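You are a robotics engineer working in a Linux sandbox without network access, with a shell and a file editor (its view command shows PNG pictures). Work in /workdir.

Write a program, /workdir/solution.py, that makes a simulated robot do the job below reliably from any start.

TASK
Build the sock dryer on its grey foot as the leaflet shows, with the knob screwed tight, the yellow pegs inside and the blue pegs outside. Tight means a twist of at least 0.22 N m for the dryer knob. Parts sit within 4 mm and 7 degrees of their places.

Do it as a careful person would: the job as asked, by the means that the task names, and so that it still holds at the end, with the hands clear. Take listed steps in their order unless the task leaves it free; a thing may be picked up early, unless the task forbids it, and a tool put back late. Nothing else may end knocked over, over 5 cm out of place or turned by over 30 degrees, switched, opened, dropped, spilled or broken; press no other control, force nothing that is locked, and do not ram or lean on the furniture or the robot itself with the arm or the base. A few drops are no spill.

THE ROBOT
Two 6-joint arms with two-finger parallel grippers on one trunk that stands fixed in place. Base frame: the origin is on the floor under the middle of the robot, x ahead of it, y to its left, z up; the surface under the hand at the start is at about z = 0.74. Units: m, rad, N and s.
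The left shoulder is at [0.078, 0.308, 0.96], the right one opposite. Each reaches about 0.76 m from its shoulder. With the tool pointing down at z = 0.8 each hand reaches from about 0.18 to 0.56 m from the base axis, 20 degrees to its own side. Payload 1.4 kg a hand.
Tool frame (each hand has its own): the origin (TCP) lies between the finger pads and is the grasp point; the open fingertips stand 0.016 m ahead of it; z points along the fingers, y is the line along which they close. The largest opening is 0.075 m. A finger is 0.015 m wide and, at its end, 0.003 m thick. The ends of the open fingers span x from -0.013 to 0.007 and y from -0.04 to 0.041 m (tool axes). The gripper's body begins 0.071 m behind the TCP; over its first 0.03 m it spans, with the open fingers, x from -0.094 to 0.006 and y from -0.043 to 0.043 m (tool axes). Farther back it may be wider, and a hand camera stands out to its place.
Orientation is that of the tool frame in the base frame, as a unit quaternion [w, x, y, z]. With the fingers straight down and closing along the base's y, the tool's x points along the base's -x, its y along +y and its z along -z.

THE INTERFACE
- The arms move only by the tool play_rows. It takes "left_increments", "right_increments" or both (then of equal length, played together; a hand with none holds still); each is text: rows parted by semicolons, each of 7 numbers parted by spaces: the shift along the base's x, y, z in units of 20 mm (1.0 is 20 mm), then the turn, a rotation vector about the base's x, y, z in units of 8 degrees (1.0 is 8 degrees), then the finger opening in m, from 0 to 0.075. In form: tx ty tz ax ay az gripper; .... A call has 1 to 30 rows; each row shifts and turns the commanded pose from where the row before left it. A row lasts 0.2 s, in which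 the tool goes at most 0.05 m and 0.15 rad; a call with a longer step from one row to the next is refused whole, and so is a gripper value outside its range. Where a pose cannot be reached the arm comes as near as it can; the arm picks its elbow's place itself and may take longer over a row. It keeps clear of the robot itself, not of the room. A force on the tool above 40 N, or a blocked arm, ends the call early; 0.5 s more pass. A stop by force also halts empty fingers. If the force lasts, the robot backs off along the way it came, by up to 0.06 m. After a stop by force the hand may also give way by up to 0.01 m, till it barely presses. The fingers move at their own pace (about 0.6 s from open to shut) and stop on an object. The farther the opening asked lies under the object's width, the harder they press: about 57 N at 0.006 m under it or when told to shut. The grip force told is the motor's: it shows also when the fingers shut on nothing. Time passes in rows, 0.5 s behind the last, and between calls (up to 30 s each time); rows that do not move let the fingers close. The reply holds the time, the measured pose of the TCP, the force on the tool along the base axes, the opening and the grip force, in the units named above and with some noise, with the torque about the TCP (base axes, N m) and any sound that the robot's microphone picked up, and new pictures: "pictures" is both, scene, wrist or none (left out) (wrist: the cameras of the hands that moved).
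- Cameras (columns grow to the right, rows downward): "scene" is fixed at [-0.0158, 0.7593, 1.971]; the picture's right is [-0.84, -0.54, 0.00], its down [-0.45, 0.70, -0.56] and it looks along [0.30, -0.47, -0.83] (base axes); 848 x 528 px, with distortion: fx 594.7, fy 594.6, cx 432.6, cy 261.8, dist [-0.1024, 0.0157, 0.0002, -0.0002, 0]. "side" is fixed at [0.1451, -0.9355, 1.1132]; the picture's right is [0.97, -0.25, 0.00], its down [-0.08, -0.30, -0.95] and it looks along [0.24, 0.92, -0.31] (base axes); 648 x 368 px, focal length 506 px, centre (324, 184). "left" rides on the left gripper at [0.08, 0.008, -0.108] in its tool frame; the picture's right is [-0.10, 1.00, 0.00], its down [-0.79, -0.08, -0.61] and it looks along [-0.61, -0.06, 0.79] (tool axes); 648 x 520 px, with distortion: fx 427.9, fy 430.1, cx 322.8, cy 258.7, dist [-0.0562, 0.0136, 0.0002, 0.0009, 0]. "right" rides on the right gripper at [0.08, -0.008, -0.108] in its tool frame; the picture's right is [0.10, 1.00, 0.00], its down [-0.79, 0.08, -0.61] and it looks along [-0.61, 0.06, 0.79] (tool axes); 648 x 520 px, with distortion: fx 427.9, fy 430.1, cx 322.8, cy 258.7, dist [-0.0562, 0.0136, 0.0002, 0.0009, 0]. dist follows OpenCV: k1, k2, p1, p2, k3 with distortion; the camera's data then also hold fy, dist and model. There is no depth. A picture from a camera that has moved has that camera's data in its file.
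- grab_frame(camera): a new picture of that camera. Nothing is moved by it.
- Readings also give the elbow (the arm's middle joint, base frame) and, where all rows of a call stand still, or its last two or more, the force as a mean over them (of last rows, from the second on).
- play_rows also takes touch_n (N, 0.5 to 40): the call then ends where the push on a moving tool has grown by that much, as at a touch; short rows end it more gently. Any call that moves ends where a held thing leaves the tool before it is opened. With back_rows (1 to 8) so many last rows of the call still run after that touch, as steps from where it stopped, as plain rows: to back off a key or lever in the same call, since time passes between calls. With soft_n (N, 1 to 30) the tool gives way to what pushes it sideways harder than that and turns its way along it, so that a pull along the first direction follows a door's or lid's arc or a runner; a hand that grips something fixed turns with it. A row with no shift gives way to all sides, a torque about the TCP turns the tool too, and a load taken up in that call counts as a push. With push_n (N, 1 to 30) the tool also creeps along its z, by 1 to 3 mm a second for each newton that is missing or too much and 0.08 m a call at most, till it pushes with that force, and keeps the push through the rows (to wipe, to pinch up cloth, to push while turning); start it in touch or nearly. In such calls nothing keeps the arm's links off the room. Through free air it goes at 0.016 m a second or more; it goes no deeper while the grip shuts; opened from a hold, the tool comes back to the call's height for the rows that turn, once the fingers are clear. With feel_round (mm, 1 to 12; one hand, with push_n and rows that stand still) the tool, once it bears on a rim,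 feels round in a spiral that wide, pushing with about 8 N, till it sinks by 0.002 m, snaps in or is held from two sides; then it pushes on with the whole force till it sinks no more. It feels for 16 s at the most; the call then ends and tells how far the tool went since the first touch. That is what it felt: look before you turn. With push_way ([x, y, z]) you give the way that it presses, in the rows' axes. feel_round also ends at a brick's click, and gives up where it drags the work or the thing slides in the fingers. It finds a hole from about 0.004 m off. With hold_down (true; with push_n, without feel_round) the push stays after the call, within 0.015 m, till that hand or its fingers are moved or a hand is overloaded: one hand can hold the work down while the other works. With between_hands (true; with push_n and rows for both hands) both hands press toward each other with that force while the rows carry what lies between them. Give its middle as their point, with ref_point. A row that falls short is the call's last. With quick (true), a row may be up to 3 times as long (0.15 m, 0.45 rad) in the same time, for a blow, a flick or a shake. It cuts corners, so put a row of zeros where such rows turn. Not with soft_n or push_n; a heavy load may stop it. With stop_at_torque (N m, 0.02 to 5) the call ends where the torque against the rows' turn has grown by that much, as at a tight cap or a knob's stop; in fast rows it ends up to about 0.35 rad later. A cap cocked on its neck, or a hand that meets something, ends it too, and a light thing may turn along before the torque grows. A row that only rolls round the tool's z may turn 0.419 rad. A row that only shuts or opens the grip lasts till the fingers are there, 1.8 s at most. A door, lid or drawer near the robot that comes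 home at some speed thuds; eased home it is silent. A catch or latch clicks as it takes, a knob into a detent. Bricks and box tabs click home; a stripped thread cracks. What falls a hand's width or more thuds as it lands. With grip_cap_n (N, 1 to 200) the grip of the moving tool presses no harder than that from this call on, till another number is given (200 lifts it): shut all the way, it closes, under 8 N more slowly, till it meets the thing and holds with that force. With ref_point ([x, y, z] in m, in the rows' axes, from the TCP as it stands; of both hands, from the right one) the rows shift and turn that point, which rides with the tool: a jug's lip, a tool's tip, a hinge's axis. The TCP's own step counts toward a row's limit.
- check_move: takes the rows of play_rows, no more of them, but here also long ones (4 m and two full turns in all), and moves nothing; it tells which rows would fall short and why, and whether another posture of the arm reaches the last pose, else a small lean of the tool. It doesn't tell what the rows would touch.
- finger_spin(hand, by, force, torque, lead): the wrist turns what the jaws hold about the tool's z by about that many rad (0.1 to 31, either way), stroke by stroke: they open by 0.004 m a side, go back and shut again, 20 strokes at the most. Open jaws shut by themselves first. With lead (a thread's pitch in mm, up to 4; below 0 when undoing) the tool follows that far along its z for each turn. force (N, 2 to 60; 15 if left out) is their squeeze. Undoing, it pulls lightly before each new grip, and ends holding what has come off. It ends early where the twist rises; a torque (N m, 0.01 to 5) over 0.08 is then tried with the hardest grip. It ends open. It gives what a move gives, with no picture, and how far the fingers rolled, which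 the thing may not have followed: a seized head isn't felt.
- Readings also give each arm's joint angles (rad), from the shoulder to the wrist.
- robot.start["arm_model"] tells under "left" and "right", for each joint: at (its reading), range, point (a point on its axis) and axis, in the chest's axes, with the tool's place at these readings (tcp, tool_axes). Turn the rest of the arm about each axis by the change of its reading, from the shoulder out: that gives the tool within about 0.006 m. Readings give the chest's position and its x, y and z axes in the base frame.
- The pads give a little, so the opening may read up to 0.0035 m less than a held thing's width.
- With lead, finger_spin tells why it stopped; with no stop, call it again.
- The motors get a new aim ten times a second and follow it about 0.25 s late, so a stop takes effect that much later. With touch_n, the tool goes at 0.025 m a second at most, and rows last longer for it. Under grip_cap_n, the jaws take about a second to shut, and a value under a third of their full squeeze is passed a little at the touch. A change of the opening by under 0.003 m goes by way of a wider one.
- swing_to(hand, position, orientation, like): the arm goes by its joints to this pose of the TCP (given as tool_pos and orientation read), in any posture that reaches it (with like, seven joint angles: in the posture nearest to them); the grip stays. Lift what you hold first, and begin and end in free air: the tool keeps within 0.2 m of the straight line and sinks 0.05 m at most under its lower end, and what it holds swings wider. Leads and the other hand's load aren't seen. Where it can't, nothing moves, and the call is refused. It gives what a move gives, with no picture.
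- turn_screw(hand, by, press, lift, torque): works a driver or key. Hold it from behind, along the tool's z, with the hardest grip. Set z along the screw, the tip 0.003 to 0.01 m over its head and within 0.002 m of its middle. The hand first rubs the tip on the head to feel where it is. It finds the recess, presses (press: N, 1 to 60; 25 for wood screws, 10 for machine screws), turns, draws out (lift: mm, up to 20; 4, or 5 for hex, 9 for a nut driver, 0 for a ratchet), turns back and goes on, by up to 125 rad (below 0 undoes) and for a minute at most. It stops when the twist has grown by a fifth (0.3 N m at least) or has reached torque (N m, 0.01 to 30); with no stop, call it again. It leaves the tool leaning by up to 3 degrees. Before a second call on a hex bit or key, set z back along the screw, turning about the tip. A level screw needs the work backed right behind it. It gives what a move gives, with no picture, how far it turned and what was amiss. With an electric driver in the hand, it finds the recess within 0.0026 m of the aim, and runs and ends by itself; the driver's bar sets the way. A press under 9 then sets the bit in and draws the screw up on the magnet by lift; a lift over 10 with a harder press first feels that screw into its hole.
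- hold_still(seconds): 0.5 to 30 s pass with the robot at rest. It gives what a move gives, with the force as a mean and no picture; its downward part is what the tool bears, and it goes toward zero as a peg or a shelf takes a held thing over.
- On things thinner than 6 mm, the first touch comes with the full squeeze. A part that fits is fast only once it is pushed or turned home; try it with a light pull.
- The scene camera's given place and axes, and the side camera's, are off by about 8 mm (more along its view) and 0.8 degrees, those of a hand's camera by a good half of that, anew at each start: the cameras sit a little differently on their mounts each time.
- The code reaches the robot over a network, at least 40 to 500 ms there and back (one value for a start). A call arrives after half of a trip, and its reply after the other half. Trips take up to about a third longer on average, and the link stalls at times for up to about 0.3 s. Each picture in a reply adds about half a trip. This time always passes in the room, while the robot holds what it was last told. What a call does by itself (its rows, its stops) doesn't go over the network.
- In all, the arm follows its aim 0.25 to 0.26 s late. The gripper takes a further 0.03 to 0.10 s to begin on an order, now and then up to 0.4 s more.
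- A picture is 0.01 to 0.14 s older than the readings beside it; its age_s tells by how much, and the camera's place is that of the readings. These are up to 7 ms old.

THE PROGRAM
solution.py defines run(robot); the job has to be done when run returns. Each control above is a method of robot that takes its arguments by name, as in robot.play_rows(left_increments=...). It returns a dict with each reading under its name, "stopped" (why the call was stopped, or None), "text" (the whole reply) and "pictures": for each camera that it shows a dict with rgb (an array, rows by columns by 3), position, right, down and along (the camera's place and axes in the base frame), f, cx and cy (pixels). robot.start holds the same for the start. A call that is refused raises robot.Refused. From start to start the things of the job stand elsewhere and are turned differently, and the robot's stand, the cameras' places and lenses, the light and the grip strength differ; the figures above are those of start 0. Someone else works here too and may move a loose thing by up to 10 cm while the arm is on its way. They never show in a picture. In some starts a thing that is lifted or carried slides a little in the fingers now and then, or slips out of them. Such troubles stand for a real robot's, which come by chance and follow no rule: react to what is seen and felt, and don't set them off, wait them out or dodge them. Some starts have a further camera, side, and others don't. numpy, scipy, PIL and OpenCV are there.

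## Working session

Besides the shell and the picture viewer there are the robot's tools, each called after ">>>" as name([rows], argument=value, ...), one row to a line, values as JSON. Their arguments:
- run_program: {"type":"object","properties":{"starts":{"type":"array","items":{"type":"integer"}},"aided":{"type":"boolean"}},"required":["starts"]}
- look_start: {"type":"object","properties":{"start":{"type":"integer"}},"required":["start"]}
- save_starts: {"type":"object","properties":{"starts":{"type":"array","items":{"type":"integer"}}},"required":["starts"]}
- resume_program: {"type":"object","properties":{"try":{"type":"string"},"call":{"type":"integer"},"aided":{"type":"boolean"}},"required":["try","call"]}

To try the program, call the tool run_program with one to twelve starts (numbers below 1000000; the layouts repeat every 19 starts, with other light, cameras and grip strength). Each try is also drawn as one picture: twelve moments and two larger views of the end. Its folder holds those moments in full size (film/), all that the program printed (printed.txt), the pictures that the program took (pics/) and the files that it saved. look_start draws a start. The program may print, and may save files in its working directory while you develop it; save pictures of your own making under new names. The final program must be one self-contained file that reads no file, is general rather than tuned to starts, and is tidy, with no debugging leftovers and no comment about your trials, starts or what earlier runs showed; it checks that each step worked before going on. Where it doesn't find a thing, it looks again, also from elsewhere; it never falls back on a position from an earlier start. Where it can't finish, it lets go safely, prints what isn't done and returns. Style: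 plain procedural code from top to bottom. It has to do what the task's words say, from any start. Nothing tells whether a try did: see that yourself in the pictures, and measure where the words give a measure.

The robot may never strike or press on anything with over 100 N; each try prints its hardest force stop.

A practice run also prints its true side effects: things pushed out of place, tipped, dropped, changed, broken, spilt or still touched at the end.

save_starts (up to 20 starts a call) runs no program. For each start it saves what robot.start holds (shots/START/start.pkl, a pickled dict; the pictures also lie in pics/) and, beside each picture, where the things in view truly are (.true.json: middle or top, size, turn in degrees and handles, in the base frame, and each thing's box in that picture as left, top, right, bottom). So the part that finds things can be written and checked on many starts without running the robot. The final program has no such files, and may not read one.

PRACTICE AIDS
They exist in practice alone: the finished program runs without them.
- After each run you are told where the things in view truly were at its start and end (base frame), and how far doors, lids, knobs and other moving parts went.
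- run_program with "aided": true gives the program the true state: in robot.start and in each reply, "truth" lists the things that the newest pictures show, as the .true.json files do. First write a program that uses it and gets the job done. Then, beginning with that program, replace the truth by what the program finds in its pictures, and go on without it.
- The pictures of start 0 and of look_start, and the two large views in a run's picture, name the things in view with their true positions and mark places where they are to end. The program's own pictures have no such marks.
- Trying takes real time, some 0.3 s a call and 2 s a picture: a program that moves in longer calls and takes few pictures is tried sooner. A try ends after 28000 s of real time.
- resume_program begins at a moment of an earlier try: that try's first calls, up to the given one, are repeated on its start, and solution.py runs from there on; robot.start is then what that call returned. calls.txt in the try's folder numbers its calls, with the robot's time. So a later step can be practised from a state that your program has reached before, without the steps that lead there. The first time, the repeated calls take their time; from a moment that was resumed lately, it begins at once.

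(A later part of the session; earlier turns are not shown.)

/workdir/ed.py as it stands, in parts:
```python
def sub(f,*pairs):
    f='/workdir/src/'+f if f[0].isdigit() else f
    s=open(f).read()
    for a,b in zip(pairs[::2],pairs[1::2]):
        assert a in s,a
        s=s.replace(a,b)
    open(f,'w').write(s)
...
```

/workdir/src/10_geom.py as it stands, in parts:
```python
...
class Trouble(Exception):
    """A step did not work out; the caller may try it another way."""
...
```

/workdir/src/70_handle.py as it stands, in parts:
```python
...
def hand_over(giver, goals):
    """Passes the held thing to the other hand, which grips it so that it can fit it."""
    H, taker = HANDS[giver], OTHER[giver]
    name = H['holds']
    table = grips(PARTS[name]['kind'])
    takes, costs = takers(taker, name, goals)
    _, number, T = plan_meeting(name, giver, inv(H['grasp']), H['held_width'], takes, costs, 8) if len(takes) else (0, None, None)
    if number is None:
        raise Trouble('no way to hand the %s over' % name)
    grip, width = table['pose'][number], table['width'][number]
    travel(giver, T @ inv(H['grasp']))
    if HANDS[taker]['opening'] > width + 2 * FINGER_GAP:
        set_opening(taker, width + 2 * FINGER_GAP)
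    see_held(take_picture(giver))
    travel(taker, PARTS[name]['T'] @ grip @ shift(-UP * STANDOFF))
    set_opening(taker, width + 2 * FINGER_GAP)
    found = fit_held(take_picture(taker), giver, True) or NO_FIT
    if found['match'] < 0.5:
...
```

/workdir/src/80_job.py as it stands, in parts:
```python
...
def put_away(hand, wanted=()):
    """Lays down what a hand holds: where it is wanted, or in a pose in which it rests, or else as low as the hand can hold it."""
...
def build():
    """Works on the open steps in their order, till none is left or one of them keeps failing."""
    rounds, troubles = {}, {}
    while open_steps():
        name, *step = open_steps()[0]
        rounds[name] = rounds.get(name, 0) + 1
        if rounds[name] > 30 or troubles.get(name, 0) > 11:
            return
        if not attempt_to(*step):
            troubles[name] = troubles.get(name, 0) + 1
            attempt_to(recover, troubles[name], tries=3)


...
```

```bash
cd /workdir && cat src/70_handle.py | tail -n +421
```

```text
    slide_to(hand, goal, 0.006)
    settle(hand, goal, 0.55 * MM + 0.003 * norm(tip), tip, 4)


def goes_in(hand, on, seat):
    """Aims the held thing a little way into its place; the soft arm gives way if it doesn't go in."""
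    name = HANDS[hand]['holds']
    height = FITS[PARTS[name]['kind']][0] - FIRST_DEPTH[PARTS[name]['kind']]
    if off_place(name, on, seat)[2] > height + 0.0035:
        work(hand, on, seat, [(height, NONE, NONE, NONE)])
    off = off_place(name, on, seat)
    return off[2] < height + 0.0035 and norm(off[:2]) < 0.012


def peck(hand, on, seat):
    """Lowers the held thing straight onto its place; tells whether it goes in."""
    poise(hand, over_place(hand, on, seat, FITS[PARTS[HANDS[hand]['holds']]['kind']][0] + 0.003))
    print('\n  peck', HANDS[hand]['holds'], hand[0], (off_place(HANDS[hand]['holds'], on, seat) / MM).round(1), end='')  # DEBUG
    return goes_in(hand, on, seat)


def draw_in(hand, on, seat, mouth, way):
    """A blunt thing goes in edge first: it is tilted, drawn over the mouth and set upright. Tells whether it may have caught."""
    name = HANDS[hand]['holds']
    tilt = EDGE_FIRST[PARTS[name]['kind']] * np.cross(UP, way)
    poise(hand, over_place(hand, on, seat, mouth + 0.003, -0.0045 * way, tilt))
    print('\n  draw', HANDS[hand]['holds'], hand[0], (off_place(HANDS[hand]['holds'], on, seat) / MM).round(1), end='')  # DEBUG
    work(hand, on, seat, [(mouth - 0.001, -0.0045 * way, tilt, -0.6 * UP), (mouth - 0.001, -0.004 * way, tilt, way - 0.6 * UP),
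                          (mouth - 0.002, 0.005 * way, tilt, 2 * way - 0.6 * UP)], 0.0015)
    if PARTS[name]['kind'] in HEADS and norm(off_place(name, on, seat)[:2]) > 0.018:
        return False
    work(hand, on, seat, [(mouth - 0.002, 0.003 * way, tilt, way - 2 * UP), (mouth - 0.004, 0.002 * way, 0.5 * tilt, 0.5 * way - 2.5 * UP),
                          (mouth - 0.006, NONE, NONE, -2.5 * UP)])
    return True


def sway(hand, on, seat, height, down, sideways, tilt, twisting):
    """Bears down on the held thing while pushing and tilting it all round and turning it to and fro."""
    angles = np.linspace(0, 4 * np.pi, 25)
    ways = np.sqrt(np.sin(angles / 4).clip(0))[:, None] * turn(2, angles)[:, :3, 0]
    print('\n  sway', down, end='')  # DEBUG
    return work(hand, on, seat, [(height, NONE, tilt * np.cross(UP, way) + UP * twisting * norm(way) * np.sin(1.5 * angle), sideways * way - down * UP)
                                 for angle, way in zip(angles, ways)], 0.007)


def enter_place(hand, on, seat, attempt):
    """One attempt to get the held thing's tip into its place."""
    if peck(hand, on, seat):
        return True
    name = HANDS[hand]['holds']
    kind = PARTS[name]['kind']
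    mouth = max(off_place(name, on, seat)[2], FITS[kind][0] - 0.0025)
    if kind in EDGE_FIRST and (kind != 'post' or attempt % 2):
        way = (PARTS[on]['T'] @ seat @ turn(2, np.pi / 2 + attempt * (np.pi if kind in HEADS else 2.4)))[:3, 0]
        if not draw_in(hand, on, seat, mouth, way):
            return False
        if goes_in(hand, on, seat):
            return True
    sway(hand, on, seat, off_place(name, on, seat)[2] - 0.001, 2, 1.1 if kind == 'post' else 1.6, 0, 3 * DEG)
    return goes_in(hand, on, seat)


def beside_slot(pic, name, on, seat):
    """Whether the picture shows a held peg beside its arm, and not in the slot."""
    across = (PARTS[on]['T'] @ seat)[:3, 1]
    arm = max((observe(pic, on, [0.005, 0.005, 0.003, 0.02, 0.02, 0.06], 0.009, shift(across * aside) @ PARTS[on]['T'])
               for aside in (0, -0.008, 0.008)), key=lambda f: f['evidence'])
    return arm['match'] > 0.7 and arm['count'] > 40 and norm((inv(arm['T'] @ seat) @ PARTS[name]['T'])[:2, 3]) > 0.009


def push_home(hand, on, seat):
    """Pushes a thing that has entered its place straight down and rocks it on where it sticks; tells whether it is home."""
    name = HANDS[hand]['holds']
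    depth = FITS[PARTS[name]['kind']][0]
    set_pose(on, shift((PARTS[on]['T'] @ seat)[:3, :3] @ (off_place(name, on, seat) * [0.7, 0.7, 0])) @ PARTS[on]['T'])
    print('\n  push', end='')  # DEBUG
    height = work(hand, on, seat, [(0, NONE, NONE, -1.5 * UP)], 0.004)
    for force in (3, 3, 4, 4, 6, 8):
        before = height
        if height > 0.0012:
            height = sway(hand, on, seat, max(height - 0.006, -0.001), force, 0.4, 2 * DEG, 1.5 * DEG)
        if height < 0.004 or before - height < 0.001:
            relax(hand)
            pic = take_picture(hand)
            align(hand, on, pic)
            if PARTS[name]['kind'] in HEADS and beside_slot(pic, name, on, seat):
                print('  beside')  # DEBUG
                return False
            *aside, height = off_place(name, on, seat)
            print('  home', (off_place(name, on, seat) / MM).round(1))  # DEBUG
            if height < (0.0045 if name in FALL_HOME else 0.0028):
                return True
            if height > depth - 0.012 and (norm(aside) > 0.004 or force > 3):
                return False
    return name in FALL_HOME and height < 0.012


def put_in(hand, on, seat):
    """Brings the held thing over its place, lines it up by sight and lowers it till it is home."""
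    H = HANDS[hand]
    name = H['holds']
    depth, tip, _ = FITS[PARTS[name]['kind']]
    mouth = carry(seat, UP * depth + tip)
    set_pose(on, shift(carry(PARTS[on]['T'], mouth)) @ turn(2, heading(PARTS[on]['T'])) @ shift(-mouth))
    PARTS[name]['homes'][1:] = [(on, PARTS[on]['T'] @ seat, seat)]
    STATE.update(doubt=FIRST_DOUBT.copy(), last_sight=NONE)
    travel(hand, over_place(hand, on, seat, depth + HOVER))
    if name == 'dish':
        see_held(take_picture(hand))
    elif not line_up(hand, on, seat, False):
        find_dryer()
        raise Trouble('the place of the %s is not where it was' % name)
    H['place'], free_sag = (on, seat), H['sag']
    for attempt in range(5):
        if slack(joints_for(hand, over_place(hand, on, seat, depth + 0.005))) < 0.04:
            raise Trouble('the %s has shifted in the fingers' % name)
        if name != 'dish':
            slide_to(hand, over_place(hand, on, seat, depth + 0.005), 0.006)
            line_up(hand, on, seat, name == 'knob' or attempt % 3 == 2)
        if catch_thread(hand, on, seat, attempt) if name == 'knob' else enter_place(hand, on, seat, attempt) and push_home(hand, on, seat):
            return
        H['sag'] = free_sag
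        draw_out(hand, on, seat)
    H['place'] = None
    find_dryer()
    raise Trouble('the %s does not go in' % name)


def draw_out(hand, on, seat):
    """Lifts the held thing clear of its place; it is rocked meanwhile, so that it doesn't take the dryer along."""
    name = HANDS[hand]['holds']
    depth = FITS[PARTS[name]['kind']][0]
    for _ in range(4):
        height = off_place(name, on, seat)[2]
        if height < depth + 0.004:
            heights = np.linspace(height, depth + 0.009, int((depth + 0.009 - height) / 0.002) + 2)[1:]
            print('\n  out', end='')  # DEBUG
            work(hand, on, seat, [(h, NONE, 1.5 * DEG * (h < depth) * turn(2, k)[:3, 0], NONE) for k, h in enumerate(heights)], 0.007)


def seen_height(pic, name):
    """How far over its place the picture puts a fitted thing; infinite if it doesn't show both."""
    part = PARTS[name]
    on, seat = part['place']
    under = observe(pic, on, [0.004] * 3 + [0.02, 0.02, 0.05])
    if under['match'] < 0.55 or under['count'] < 18:
        print('    check', name, 'unseen')  # DEBUG
        return np.inf
    place = under['T'] @ seat
    play = 0.05 if part['kind'] == 'arm' else 0.02
    found = track(pic, part['model'], place, [0.0007, 0.0007, 0.006, play, play, 0.05], 0.006, [name], place[:3, 3])
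    print('    check', name, '%d %d' % (under['match'] * 100, found['match'] * 100), (error_about(place[:3, 3], found['T'], place)[:3] * 1e3).round(1))  # DEBUG
    return (inv(place) @ found['T'])[2, 3] if found['match'] + found['score'] > 1 else np.inf


def lowest_seen(pic, name, enough):
    """The least height over its place that pictures give for a fitted thing; it looks from new sides till that is low enough."""
    names = [name, PARTS[name]['on']]
    points = np.vstack([carry(PARTS[n]['T'], PARTS[n]['model']['edges'][::5, :3]) for n in names])
    far = 0.4 if name in FALL_HOME else 0.3
    height = seen_height(pic, name)
    for _ in range(3):
        if height > enough:
            last = unit((middle_of(PARTS[name]) - pic['T'][:3, 3]) * [1, 1, 0])
            pic = picture_of(points, far - 0.1, far, names, liking=lambda sight: -np.abs(sight[:, 2] + 0.6) - 0.6 * np.abs(sight @ last))
            height = min(height, seen_height(pic, name))
    return height


def with_fitted(name):
    """The drawing of a thing with all that is fitted on it, and their names."""
    others = [(*with_fitted(other), part['place'][1]) for other, part in PARTS.items() if part['state'] == 'fitted' and part['on'] == name]
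    model = HEADS.get(PARTS[name]['kind'], PARTS[name]['model'])
    return joined(model, [(other, seat) for other, _, seat in others]), [name] + [n for _, names, _ in others for n in names]


def find_dryer():
    """Finds the dryer anew by its uppermost parts; gives the picture. Each arm has some play of its own."""
    root = 'hub' if fitted('hub') else 'post' if fitted('post') else 'foot'
    model, names = with_fitted(root)
    T, pic = find_again(model, names, 0.5 - 0.04 * len(fitted('arm')))
    before = shift(PARTS[root]['T'][:3, 3]) @ turn(2, heading(PARTS[root]['T']))
    if norm((T - before)[:2, 3]) > 0.008 or root == 'foot':
        note('foot', T @ inv(before) @ PARTS['foot']['T'], [])
    set_pose(root, T)
    for name in names[1:]:
        on, seat = PARTS[name]['place']
        set_pose(name, PARTS[on]['T'] @ seat)
    for name in fitted('arm'):
        found = track(pic, with_fitted(name)[0], PARTS[name]['T'], [0.005] * 3 + [0.03, 0.03, 0.06], 0.008, names)
        if found['match'] > 0.55:
            set_pose(name, PARTS[name]['T'] @ turn(2, heading(inv(PARTS[name]['T']) @ found['T'])))
    return pic


# ---------------------------------------------------------------- the knob

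TIGHT = 0.45   # as the motors read it: the 0.22 N m that is asked for, the joints' own friction and a reserve


def round_the_stud(hand, axis, grip, angles, height):
    """Joint angles with which the leaning hand goes clockwise round the stud."""
    return joints_for(hand, axis @ shift(UP * height) @ turn(2, -np.asarray(angles)) @ grip)


def catch_thread(hand, on, seat, attempt):
    """Sets the knob on the stud and gives it its first stroke; tells whether it then sits there."""
    H = HANDS[hand]
    park(OTHER[hand])
    away = unit((tip_of('knob') - carry(tool(hand), H['mount'][:3, 3])) * [1, 1, 0])
    set_pose(on, shift(away * (0, 0, -2, 2, 0)[attempt] * MM) @ PARTS[on]['T'])
    peck(hand, on, seat)
    follow({hand: round_the_stud(hand, PARTS[on]['T'] @ seat, inv(H['grasp']), np.linspace(0, STROKE, 24)[[*range(1, 24), 23]], 0)}, free=False)
    relax(hand)
    STATE['doubt'] = FIRST_DOUBT.copy()
    seen = line_up(hand, on, seat, False)
    if 0.002 < norm(off_place('knob', on, seat)[:2]) < 0.006:
        align(hand, on, watch(hand, on, tip_of('knob')))
    off = off_place('knob', on, seat)
    print('  thread', (off / MM).round(1))  # DEBUG
    return seen and norm(off[:2]) < 0.003 and off[2] < 0.011


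def twist_on_knob(hand, axis):
    """The twist against turning clockwise that the motors read."""
    reply = STATE['reply']
    return (reply[hand + '_torque'] + np.cross(tool(hand)[:3, 3] - axis[:3, 3], reply[hand + '_ft_force'])) @ axis[:3, 2]


def lean_on_knob(hand, axis, grip):
    """Leads the soft wrist farther and farther round till the twist is reached; gives the twist."""
    for lead in np.arange(0.06, 0.21, 0.015):
        turned = -heading(inv(axis) @ tool(hand) @ inv(grip))
        follow({hand: round_the_stud(hand, axis, grip, [turned + lead] * 3, -0.002)}, free=False)
        print('  lead %.2f %.1f %.2f' % (lead, turned / DEG, twist_on_knob(hand, axis)), STATE['reply'][hand + '_torque'], STATE['reply'][hand + '_ft_force'])  # DEBUG
        if twist_on_knob(hand, axis) > TIGHT:
            break
    return twist_on_knob(hand, axis)


def tighten():
    """Turns the knob down stroke by stroke till it holds the twist."""
    table, knob = grips('knob'), PARTS['knob']
    some = np.nonzero(np.isfinite(table['placing']))[0]
    costs = {hand: placing_costs(hand, 'knob', table['pose'][some], table['width'][some] + 0.006, (table['cost'] + table['placing'])[some],
                                 [knob['T']])[:, 0] for hand in SIDE}
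    hand = min(SIDE, key=lambda h: costs[h].min() + 0.5 * parked(h))
    if not np.isfinite(costs[hand].min()):
        raise Trouble('cannot reach the knob')
    grip, opening = table['pose'][some[costs[hand].argmin()]], table['width'][0] + 0.014
    park(OTHER[hand])
    set_opening(hand, opening)
    travel(hand, knob['T'] @ grip @ shift(-UP * STANDOFF))
    found = observe(take_picture(hand), 'hub', [0.004] * 3 + [0.015, 0.015, 0.06])
    if found['match'] < 0.5:
        find_dryer()
        raise Trouble('cannot see the hub')
    set_pose('hub', shift(found['T'][:3, 3]) @ turn(2, heading(found['T'])))
    axis, twists = knob['T'], [0]
    slide_to(hand, axis @ shift(UP * 0.003) @ grip, free=False)
    for _ in range(30):
        fingers(hand, 0)
        if HANDS[hand]['width'] < 0.033:
            lose('knob')
            raise Trouble('the knob has left the stud')
        path = round_the_stud(hand, axis, grip, np.linspace(0, STROKE, 22)[[*range(1, 22), 21]], -0.003)
        if follow({hand: path}, free=False, stop_at_torque=0.3):
            twists.append(lean_on_knob(hand, axis, grip))
        turned = -heading(inv(axis) @ tool(hand) @ inv(grip))
        print('  stroke %d %.2f' % (turned / DEG, twist_on_knob(hand, axis)), ((inv(axis) @ tool(hand) @ inv(grip))[:3, 3] / MM).round(1), HANDS[hand]['width'])  # DEBUG
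        relax(hand, opening)
        if twists[-1] > TIGHT or sum(twist > 0.75 * TIGHT for twist in twists) >= 3:
            break
        follow({hand: paced(hand, round_the_stud(hand, axis, grip, np.linspace(turned, 0, 12), 0.002))})
    slide_to(hand, tool(hand) @ shift(-UP * STANDOFF))
    height = lowest_seen(take_picture(hand), 'knob', 0.0035)
    find_dryer()
    if max(twists) < 0.75 * TIGHT and 0.006 < height < np.inf:
        knob.update(state='loose', T=knob['T'] @ shift(UP * height))
        raise Trouble('the knob has not caught the thread')
    if max(twists) < 0.75 * TIGHT or height > 0.0035:
        raise Trouble('the knob is not tight yet')
    knob['twist'] = max(twists)
```

```bash
cd /workdir && python - <<'E'
from ed import sub
sub('src/70_handle.py',"""    if number is None:
        raise Trouble('no way to hand the %s over' % name)""","""    if number is None:
        put_away(giver)
        raise Trouble('no way to hand the %s over' % name)""")
sub('src/80_job.py',"if rounds[name] > 30 or troubles.get(name, 0) > 11:","if rounds[name] > 48 or troubles.get(name, 0) > 19:")
E
python build.py x_dev.py; cat dry.py | head -80; cat t21.py
```

```text
2785 lines
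"""kinematic dry run: no vision, no contact"""
import sys,time,traceback,pickle,core
from du import *
import du
class Bot:
    Refused=RuntimeError
    def __init__(s): s.T={h:HOME[h].copy() for h in SIDE};s.w={h:OPEN for h in SIDE};s.n=0;s.rows=0;s.pics=0;s.low=9
    def reply(s):
        from scipy.spatial.transform import Rotation as R
        r=dict(stopped=None,text='')
        for h in SIDE:
            q=R.from_matrix(s.T[h][:3,:3]).as_quat();r.update({h+'_tool_pos':s.T[h][:3,3].copy(),h+'_orientation':np.r_[q[3],q[:3]],h+'_gripper_width':s.w[h],h+'_ft_force':np.zeros(3),h+'_torque':np.zeros(3),h+'_finger_force':50})
        return r
    def play_rows(s,**k):
        s.n+=1
        if s.n>2500: raise SystemExit('calls')
        for h in SIDE:
            if h+'_increments' in k:
                for row in k[h+'_increments'].split(';'):
                    row=np.array(row.split(),float);T=s.T[h];s.rows+=1
                    N=delta(np.r_[0,0,0,row[3:6]*8*DEG])@T;N[:3,3]=T[:3,3]+.02*row[:3];s.T[h]=N
                    s.w[h]=row[6] if row[6]>0 else WIDTH.get(h,0)
                assert np.isfinite(joints(h,s.T[h])).all(),'unreachable aim'
        return dict(s.reply(),stopped='torque' if 'stop_at_torque' in k and s.n%3==0 or 'stop_at_torque' in k and s.n%7==0 else None)
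WIDTH={}
def start(s):
    du.layout(s);b=Bot();STATE['robot']=b;core.STICTION[:]=1e-9
    st=pickle.load(open(f'shots/{s}/start.pkl','rb'))
    for h in SIDE: HANDS[h].update(sent=HOME[h].copy(),sag=np.zeros(6),lens=st['pictures'][h])
    take_reply(b.reply())
    extra=pickle.load(open('extra.pkl','rb')).get(s,{}) if os.path.exists('extra.pkl') else {}
    for k,T in extra.items(): add_part(k,k,T)
    if 'knob' not in PARTS:
        P=shift(np.random.default_rng(s).uniform([.25,-.1,TABLE],[.55,.4,TABLE+1e-9],(99,3)));add_part('knob','knob',P[0]);PARTS['knob']['T']=P[np.argmax(clearance(load_balls('knob',P),['knob'],ROOM[1:])>.03)]
    for a in names_of('arm'):
        if 'rack' not in PARTS and PARTS[a]['T'][2,2]>.995: add_part('rack','rack',shift([*middle_of(PARTS[a])[:2],TABLE])@turn(2,heading(PARTS[a]['T'])+np.pi/2))
    return b
def fake_picture(h,pic=None):
    STATE['robot'].pics+=1
    return place_camera(dict(HANDS[h]['lens'],hand=h,q=HANDS[h]['q'],width=HANDS[h]['width'],other_tool=tool(OTHER[h]),other_width=HANDS[OTHER[h]]['width']))
_close=core.close_on
def close(hand,name,at,grip,width,*a): WIDTH[hand]=width-.001;_close(hand,name,at,grip,width,*a)
core.PLAY=0
core.take_picture=fake_picture;core.look=fake_picture;core.close_on=close
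def loc(pic,name):
    p=PARTS[name]
    if p['kind']=='arm' and p['T'][2,2]>.995 and middle_of(p)[2]<TABLE+.017: note(name,shift([*middle_of(p)[:2],TABLE])@turn(2,heading(p['T']))@lying('arm',turn(1,11*DEG),6.4),[])
    return p['T']
core.locate=loc
core.lowest_seen=lambda *a:0;core.find_dryer=lambda:None;core.lean_on_knob=lambda *a:1;core.search=lambda *a,**k:None;core.traceback=traceback
core.fit_held=lambda pic,h,t:dict(score=1,match=1,T=PARTS[HANDS[h]['holds']]['T'])
core.see_held=lambda pic,t=0:dict(score=1,match=1,T=PARTS[HANDS[pic['hand']]['holds']]['T'])
core.observe=lambda pic,name,*a,**k:dict(score=1,match=1,count=99,T=PARTS[name]['T'])
core.align=lambda h,on,pic:on!='foot' or pic['hand']!=h
_t=core.tighten
def tight():
    WIDTH.update(left=.039,right=.039);_t()
core.tighten=tight
_e=core.enter_place;_lead=core.lead_for
core.lead_for=lambda *a:0*_lead(*a)
def ent(*a): _e(*a);return True
core.enter_place=ent
from dry import *
import io,contextlib
np.set_printoptions(precision=1)
for s in map(int,sys.argv[1:]):
    b=start(s);t0=time.process_time();out=io.StringIO();res='ok'
    try:
        with contextlib.redirect_stdout(out):
            k='';core.build();res='ok' if not core.open_steps() else 'OPEN '+core.open_steps()[0][0]
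    except BaseException as e:
        res='FAIL %s %r'%(k,e)
        if not isinstance(e,Trouble): traceback.print_exc()
        pickle.dump((HANDS,PARTS),open('v/fail%d.pkl'%s,'wb'))
    L=[l for l in out.getvalue().splitlines() if not l.startswith('  ')]
    open("v/dry%d.txt"%s,"w").write(out.getvalue())
    print(s,res,'calls',b.n,'rows',b.rows,'pics',b.pics,'cpu %.0f'%(time.process_time()-t0),STATE.get('site',np.zeros(2))[:2]*1000,'|'.join(l.replace('take ','').replace('trying again','!!').replace(' left ',' L').replace(' right ',' R') for l in L),flush=True)
```

```bash
cd /workdir && (OMP_NUM_THREADS=1 python t21.py 0 1 2 3 4 5 6 7 8 9 > d1.txt 2>&1 & OMP_NUM_THREADS=1 python t21.py 10 11 12 13 14 15 16 17 18 > d2.txt 2>&1; wait); cut -c1-110 d1.txt d2.txt; grep -c '!!' d1.txt d2.txt
```

```text
Still running in the background as job /tmp/bash_jobs.1000/aaec4f1a171a (pid 9340).
```

```bash
cd /workdir && cut -c1-260 d1.txt d2.txt; ps aux | grep t21 | head
```

```text
0 OPEN yellow 1 calls 405 rows 3104 pics 138 cpu 46 [290.  20.] aside arm3 L0.5|dish L0.3||post L0.5||hub L0.7||arm0 R0.4||arm2 R0.5||arm1 L1.6||arm3 L2.3||knob L0.9||yellow0 R1.0||Traceback (most recent call last):|KeyError: 'evidence'|||Traceback (most recen
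1 OPEN yellow 1 calls 411 rows 3069 pics 138 cpu 44 [290.  20.] aside arm3 L0.5|dish L0.3||post L0.5||hub L0.5||arm2 R0.5||arm0 L0.7||arm1 R1.6||arm3 L1.9||knob L0.9||yellow0 R1.0||Traceback (most recent call last):|KeyError: 'evidence'|||Traceback (most recen
2 OPEN yellow 1 calls 441 rows 3334 pics 144 cpu 51 [290.  20.] aside arm2 R0.5|aside knob L0.5|dish L0.3||post L0.5||hub L0.5||arm1 R0.6||arm0 R2.1||arm2 R1.6||arm3 R2.5||knob L0.9||yellow0 R1.0||Traceback (most recent call last):|KeyError: 'evidence'|||Trace
3 OPEN yellow 1 calls 407 rows 3057 pics 138 cpu 78 [290.   0.] dish L0.3||post L0.2||hub L1.1||arm1 L0.4||arm0 R2.1||arm2 L1.3||arm3 R2.3||knob L0.9||yellow1 R1.0||Traceback (most recent call last):|KeyError: 'evidence'|||Traceback (most recent call last):|Ke
4 OPEN yellow 1 calls 439 rows 3286 pics 144 cpu 48 [290.  20.] aside arm1 L0.6|aside arm3 R0.5|dish L0.3||post L0.3||hub L0.7||arm2 R0.5||arm0 R1.1||arm1 L1.8||arm3 R1.6||knob L0.9||yellow0 R1.0||Traceback (most recent call last):|KeyError: 'evidence'|||Trace
5 OPEN yellow 1 calls 427 rows 3298 pics 141 cpu 91 [290.  30.] aside arm1 R0.6|aside knob R0.6|dish L0.3||post L0.5||hub L0.5||arm2 L0.4||arm3 R0.8||arm0 L1.3||arm1 R1.1||knob R0.9||yellow6 R1.0||Traceback (most recent call last):|KeyError: 'evidence'|||Trace
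6 OPEN yellow 1 calls 423 rows 3237 pics 138 cpu 42 [290.  30.] aside knob R0.5|dish L0.3||post L0.7||hub L0.9||arm3 R0.5||arm0 R1.7||arm1 R1.1||arm2 R1.3||knob R0.9||yellow0 R1.0||Traceback (most recent call last):|KeyError: 'evidence'|||Traceback (most recen
7 OPEN yellow 1 calls 446 rows 3363 pics 143 cpu 68 [290.  20.] aside arm0 R0.5|dish L0.3||post L0.5||hub L0.7||arm0 R2.0||arm1 L1.4||arm2 R1.8||aside arm3 R5.7|arm3 R1.4||knob L0.9||yellow1 R1.0||Traceback (most recent call last):|KeyError: 'evidence'|||Trace
8 OPEN yellow 1 calls 444 rows 3255 pics 144 cpu 32 [290.  20.] aside arm0 R0.5|aside arm3 R0.6|aside knob L0.5|dish L0.3||post L0.3||hub L0.5||arm1 R0.5||arm2 R0.8||arm0 R1.7||arm3 R1.5||knob L0.9||yellow0 R1.0||Traceback (most recent call last):|KeyError: 'e
10 OPEN yellow 1 calls 400 rows 3043 pics 135 cpu 47 [290.  20.] dish L0.3||post L0.2||hub L0.5||arm2 L0.4||arm1 R2.1||arm0 R1.1||arm3 R1.7||knob L0.9||yellow0 R1.0||Traceback (most recent call last):|KeyError: 'evidence'|||Traceback (most recent call last):|K
11 OPEN yellow 1 calls 438 rows 3290 pics 143 cpu 48 [290.  20.] aside hub L0.5|aside knob R0.5|dish L0.3||post L0.2||hub L0.5||arm1 R0.4||arm2 R1.1||arm3 R1.4||aside arm0 R6.1|arm0 R1.4||knob R0.9||yellow0 R1.0||Traceback (most recent call last):|KeyError: 'e
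12 OPEN yellow 1 calls 428 rows 3178 pics 143 cpu 46 [290.  20.] aside arm0 R0.6|dish L0.3||post L0.2||hub L0.5||arm2 R0.5||arm0 R1.7||arm1 R1.5||aside arm3 R6.3|arm3 L1.8||knob R0.9||yellow0 R1.0||Traceback (most recent call last):|KeyError: 'evidence'|||Trac
13 OPEN yellow 1 calls 423 rows 3194 pics 138 cpu 88 [290.  20.] aside arm1 R0.6|aside knob R0.5|dish L0.3||post L0.7||hub L2.0||arm3 R0.3||arm0 R0.8||arm2 L2.1||arm1 R1.4||knob R0.9||yellow0 R1.0||Traceback (most recent call last):|KeyError: 'evidence'|||Trac
14 OPEN yellow 1 calls 430 rows 3199 pics 143 cpu 80 [290.  20.] aside arm0 R0.6|dish L0.3||post L0.2||hub L0.5||arm0 R1.2||arm2 R1.4||arm3 R1.5||aside arm1 R5.4|arm1 R0.5||knob L0.9||yellow0 R1.0||Traceback (most recent call last):|KeyError: 'evidence'|||Trac
15 OPEN yellow 1 calls 467 rows 3563 pics 150 cpu 69 [290.  20.] aside hub L0.5|aside arm0 R0.5|aside arm1 R1.1|dish L0.3||post L0.2||hub L0.5||arm0 R1.2||arm1 R1.2||arm2 R2.3||arm3 R1.2||knob L0.9||yellow0 R1.0||Traceback (most recent call last):|KeyError: 'e
16 OPEN yellow 1 calls 415 rows 3152 pics 138 cpu 39 [290.  20.] aside arm1 R0.5|dish L0.3||post L0.5||hub L0.5||arm2 R0.6||arm3 R0.6||arm0 R1.8||arm1 R1.3||knob L0.9||yellow0 R1.0||Traceback (most recent call last):|KeyError: 'evidence'|||Traceback (most rece
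17 OPEN yellow 1 calls 436 rows 3457 pics 141 cpu 51 [290.  20.] aside arm1 R1.0|dish L0.3||post L0.2||hub L0.5||arm3 R0.5||arm0 R1.1||arm1 R1.2||arm2 R1.9||knob R0.9||yellow0 R1.0||Traceback (most recent call last):|KeyError: 'evidence'|||Traceback (most rece
18 OPEN yellow 1 calls 432 rows 3265 pics 141 cpu 40 [290.  40.] aside arm3 R0.5|dish L0.3||post L0.3||hub L0.5||arm2 R0.5||arm0 R2.5||arm1 R1.2||arm3 R1.4||knob R0.9||yellow0 R1.0||Traceback (most recent call last):|KeyError: 'evidence'|||Traceback (most rece
agent     9363  0.0  0.0   4320  2604 ?        S    02:27   0:00 grep t21
```

```bash
cd /workdir && pkill -f t21.py; sed -i "s/core.observe=lambda pic,name,\*a,\*\*k:dict(score=1,match=1,count=99,/core.observe=lambda pic,name,*a,**k:dict(score=1,match=1,count=99,evidence=99,/" dry.py && (OMP_NUM_THREADS=1 python t21.py 0 2 7 > d1.txt 2>&1 & OMP_NUM_THREADS=1 python t21.py 11 12 14 > d2.txt 2>&1; wait); cut -c1-400 d1.txt d2.txt; grep -c '!!' d1.txt d2.txt
```

```text
0 ok calls 305 rows 2189 pics 111 cpu 32 [290.  20.] aside arm3 L0.5|dish L0.3||post L0.5||hub L0.7||arm0 R0.4||arm2 R0.5||arm1 L1.6||arm3 L2.3||knob L0.9||yellow0 R1.0||yellow1 R1.1||yellow6 R1.3||yellow7 R1.7||blue2 R1.0||blue3 R1.2||blue5 R1.6||blue4 R1.6|
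2 ok calls 335 rows 2328 pics 117 cpu 24 [290.  20.] aside arm2 R0.5|aside knob L0.5|dish L0.3||post L0.5||hub L0.5||arm1 R0.6||arm0 R2.1||arm2 R1.6||arm3 R2.5||knob L0.9||yellow0 R1.0||yellow1 R1.1||yellow6 R1.3||yellow7 R1.4||blue2 R1.0||blue3 R1.2||blue4 R1.4||blue5 R1.5|
7 ok calls 344 rows 2378 pics 116 cpu 37 [290.  20.] aside arm0 R0.5|dish L0.3||post L0.5||hub L0.7||arm0 R2.0||arm1 L1.4||arm2 R1.8||aside arm3 R5.7|arm3 R1.4||knob L0.9||yellow1 R1.0||yellow0 R1.1||yellow6 R1.3||yellow7 R1.4||blue2 R1.0||blue3 R1.2||blue4 R1.4||blue5 R1.5|
11 ok calls 336 rows 2348 pics 116 cpu 33 [290.  20.] aside hub L0.5|aside knob R0.5|dish L0.3||post L0.2||hub L0.5||arm1 R0.4||arm2 R1.1||arm3 R1.4||aside arm0 R6.1|arm0 R1.4||knob R0.9||yellow0 R1.0||yellow6 R1.1||yellow1 R1.3||yellow7 R1.4||blue2 R1.0||blue3 R1.2||blue4 R1.6||blue5 R1.6|
12 ok calls 325 rows 2249 pics 116 cpu 25 [290.  20.] aside arm0 R0.6|dish L0.3||post L0.2||hub L0.5||arm2 R0.5||arm0 R1.7||arm1 R1.5||aside arm3 R6.3|arm3 L1.8||knob R0.9||yellow0 R1.0||yellow1 R1.1||yellow6 R1.3||yellow7 R1.4||blue2 R1.0||blue3 R1.2||blue4 R1.4||blue5 R1.5|
14 ok calls 328 rows 2245 pics 116 cpu 46 [290.  20.] aside arm0 R0.6|dish L0.3||post L0.2||hub L0.5||arm0 R1.2||arm2 R1.4||arm3 R1.5||aside arm1 R5.4|arm1 R0.5||knob L0.9||yellow0 R1.0||yellow1 R1.1||yellow6 R1.3||yellow7 R1.4||blue2 R1.0||blue3 R1.2||blue4 R1.4||blue5 R1.5|
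d1.txt:0
d2.txt:0
```

```bash
cd /workdir && rm -rf src_022 && cp -r src src_022
```

```text
(no output)
```

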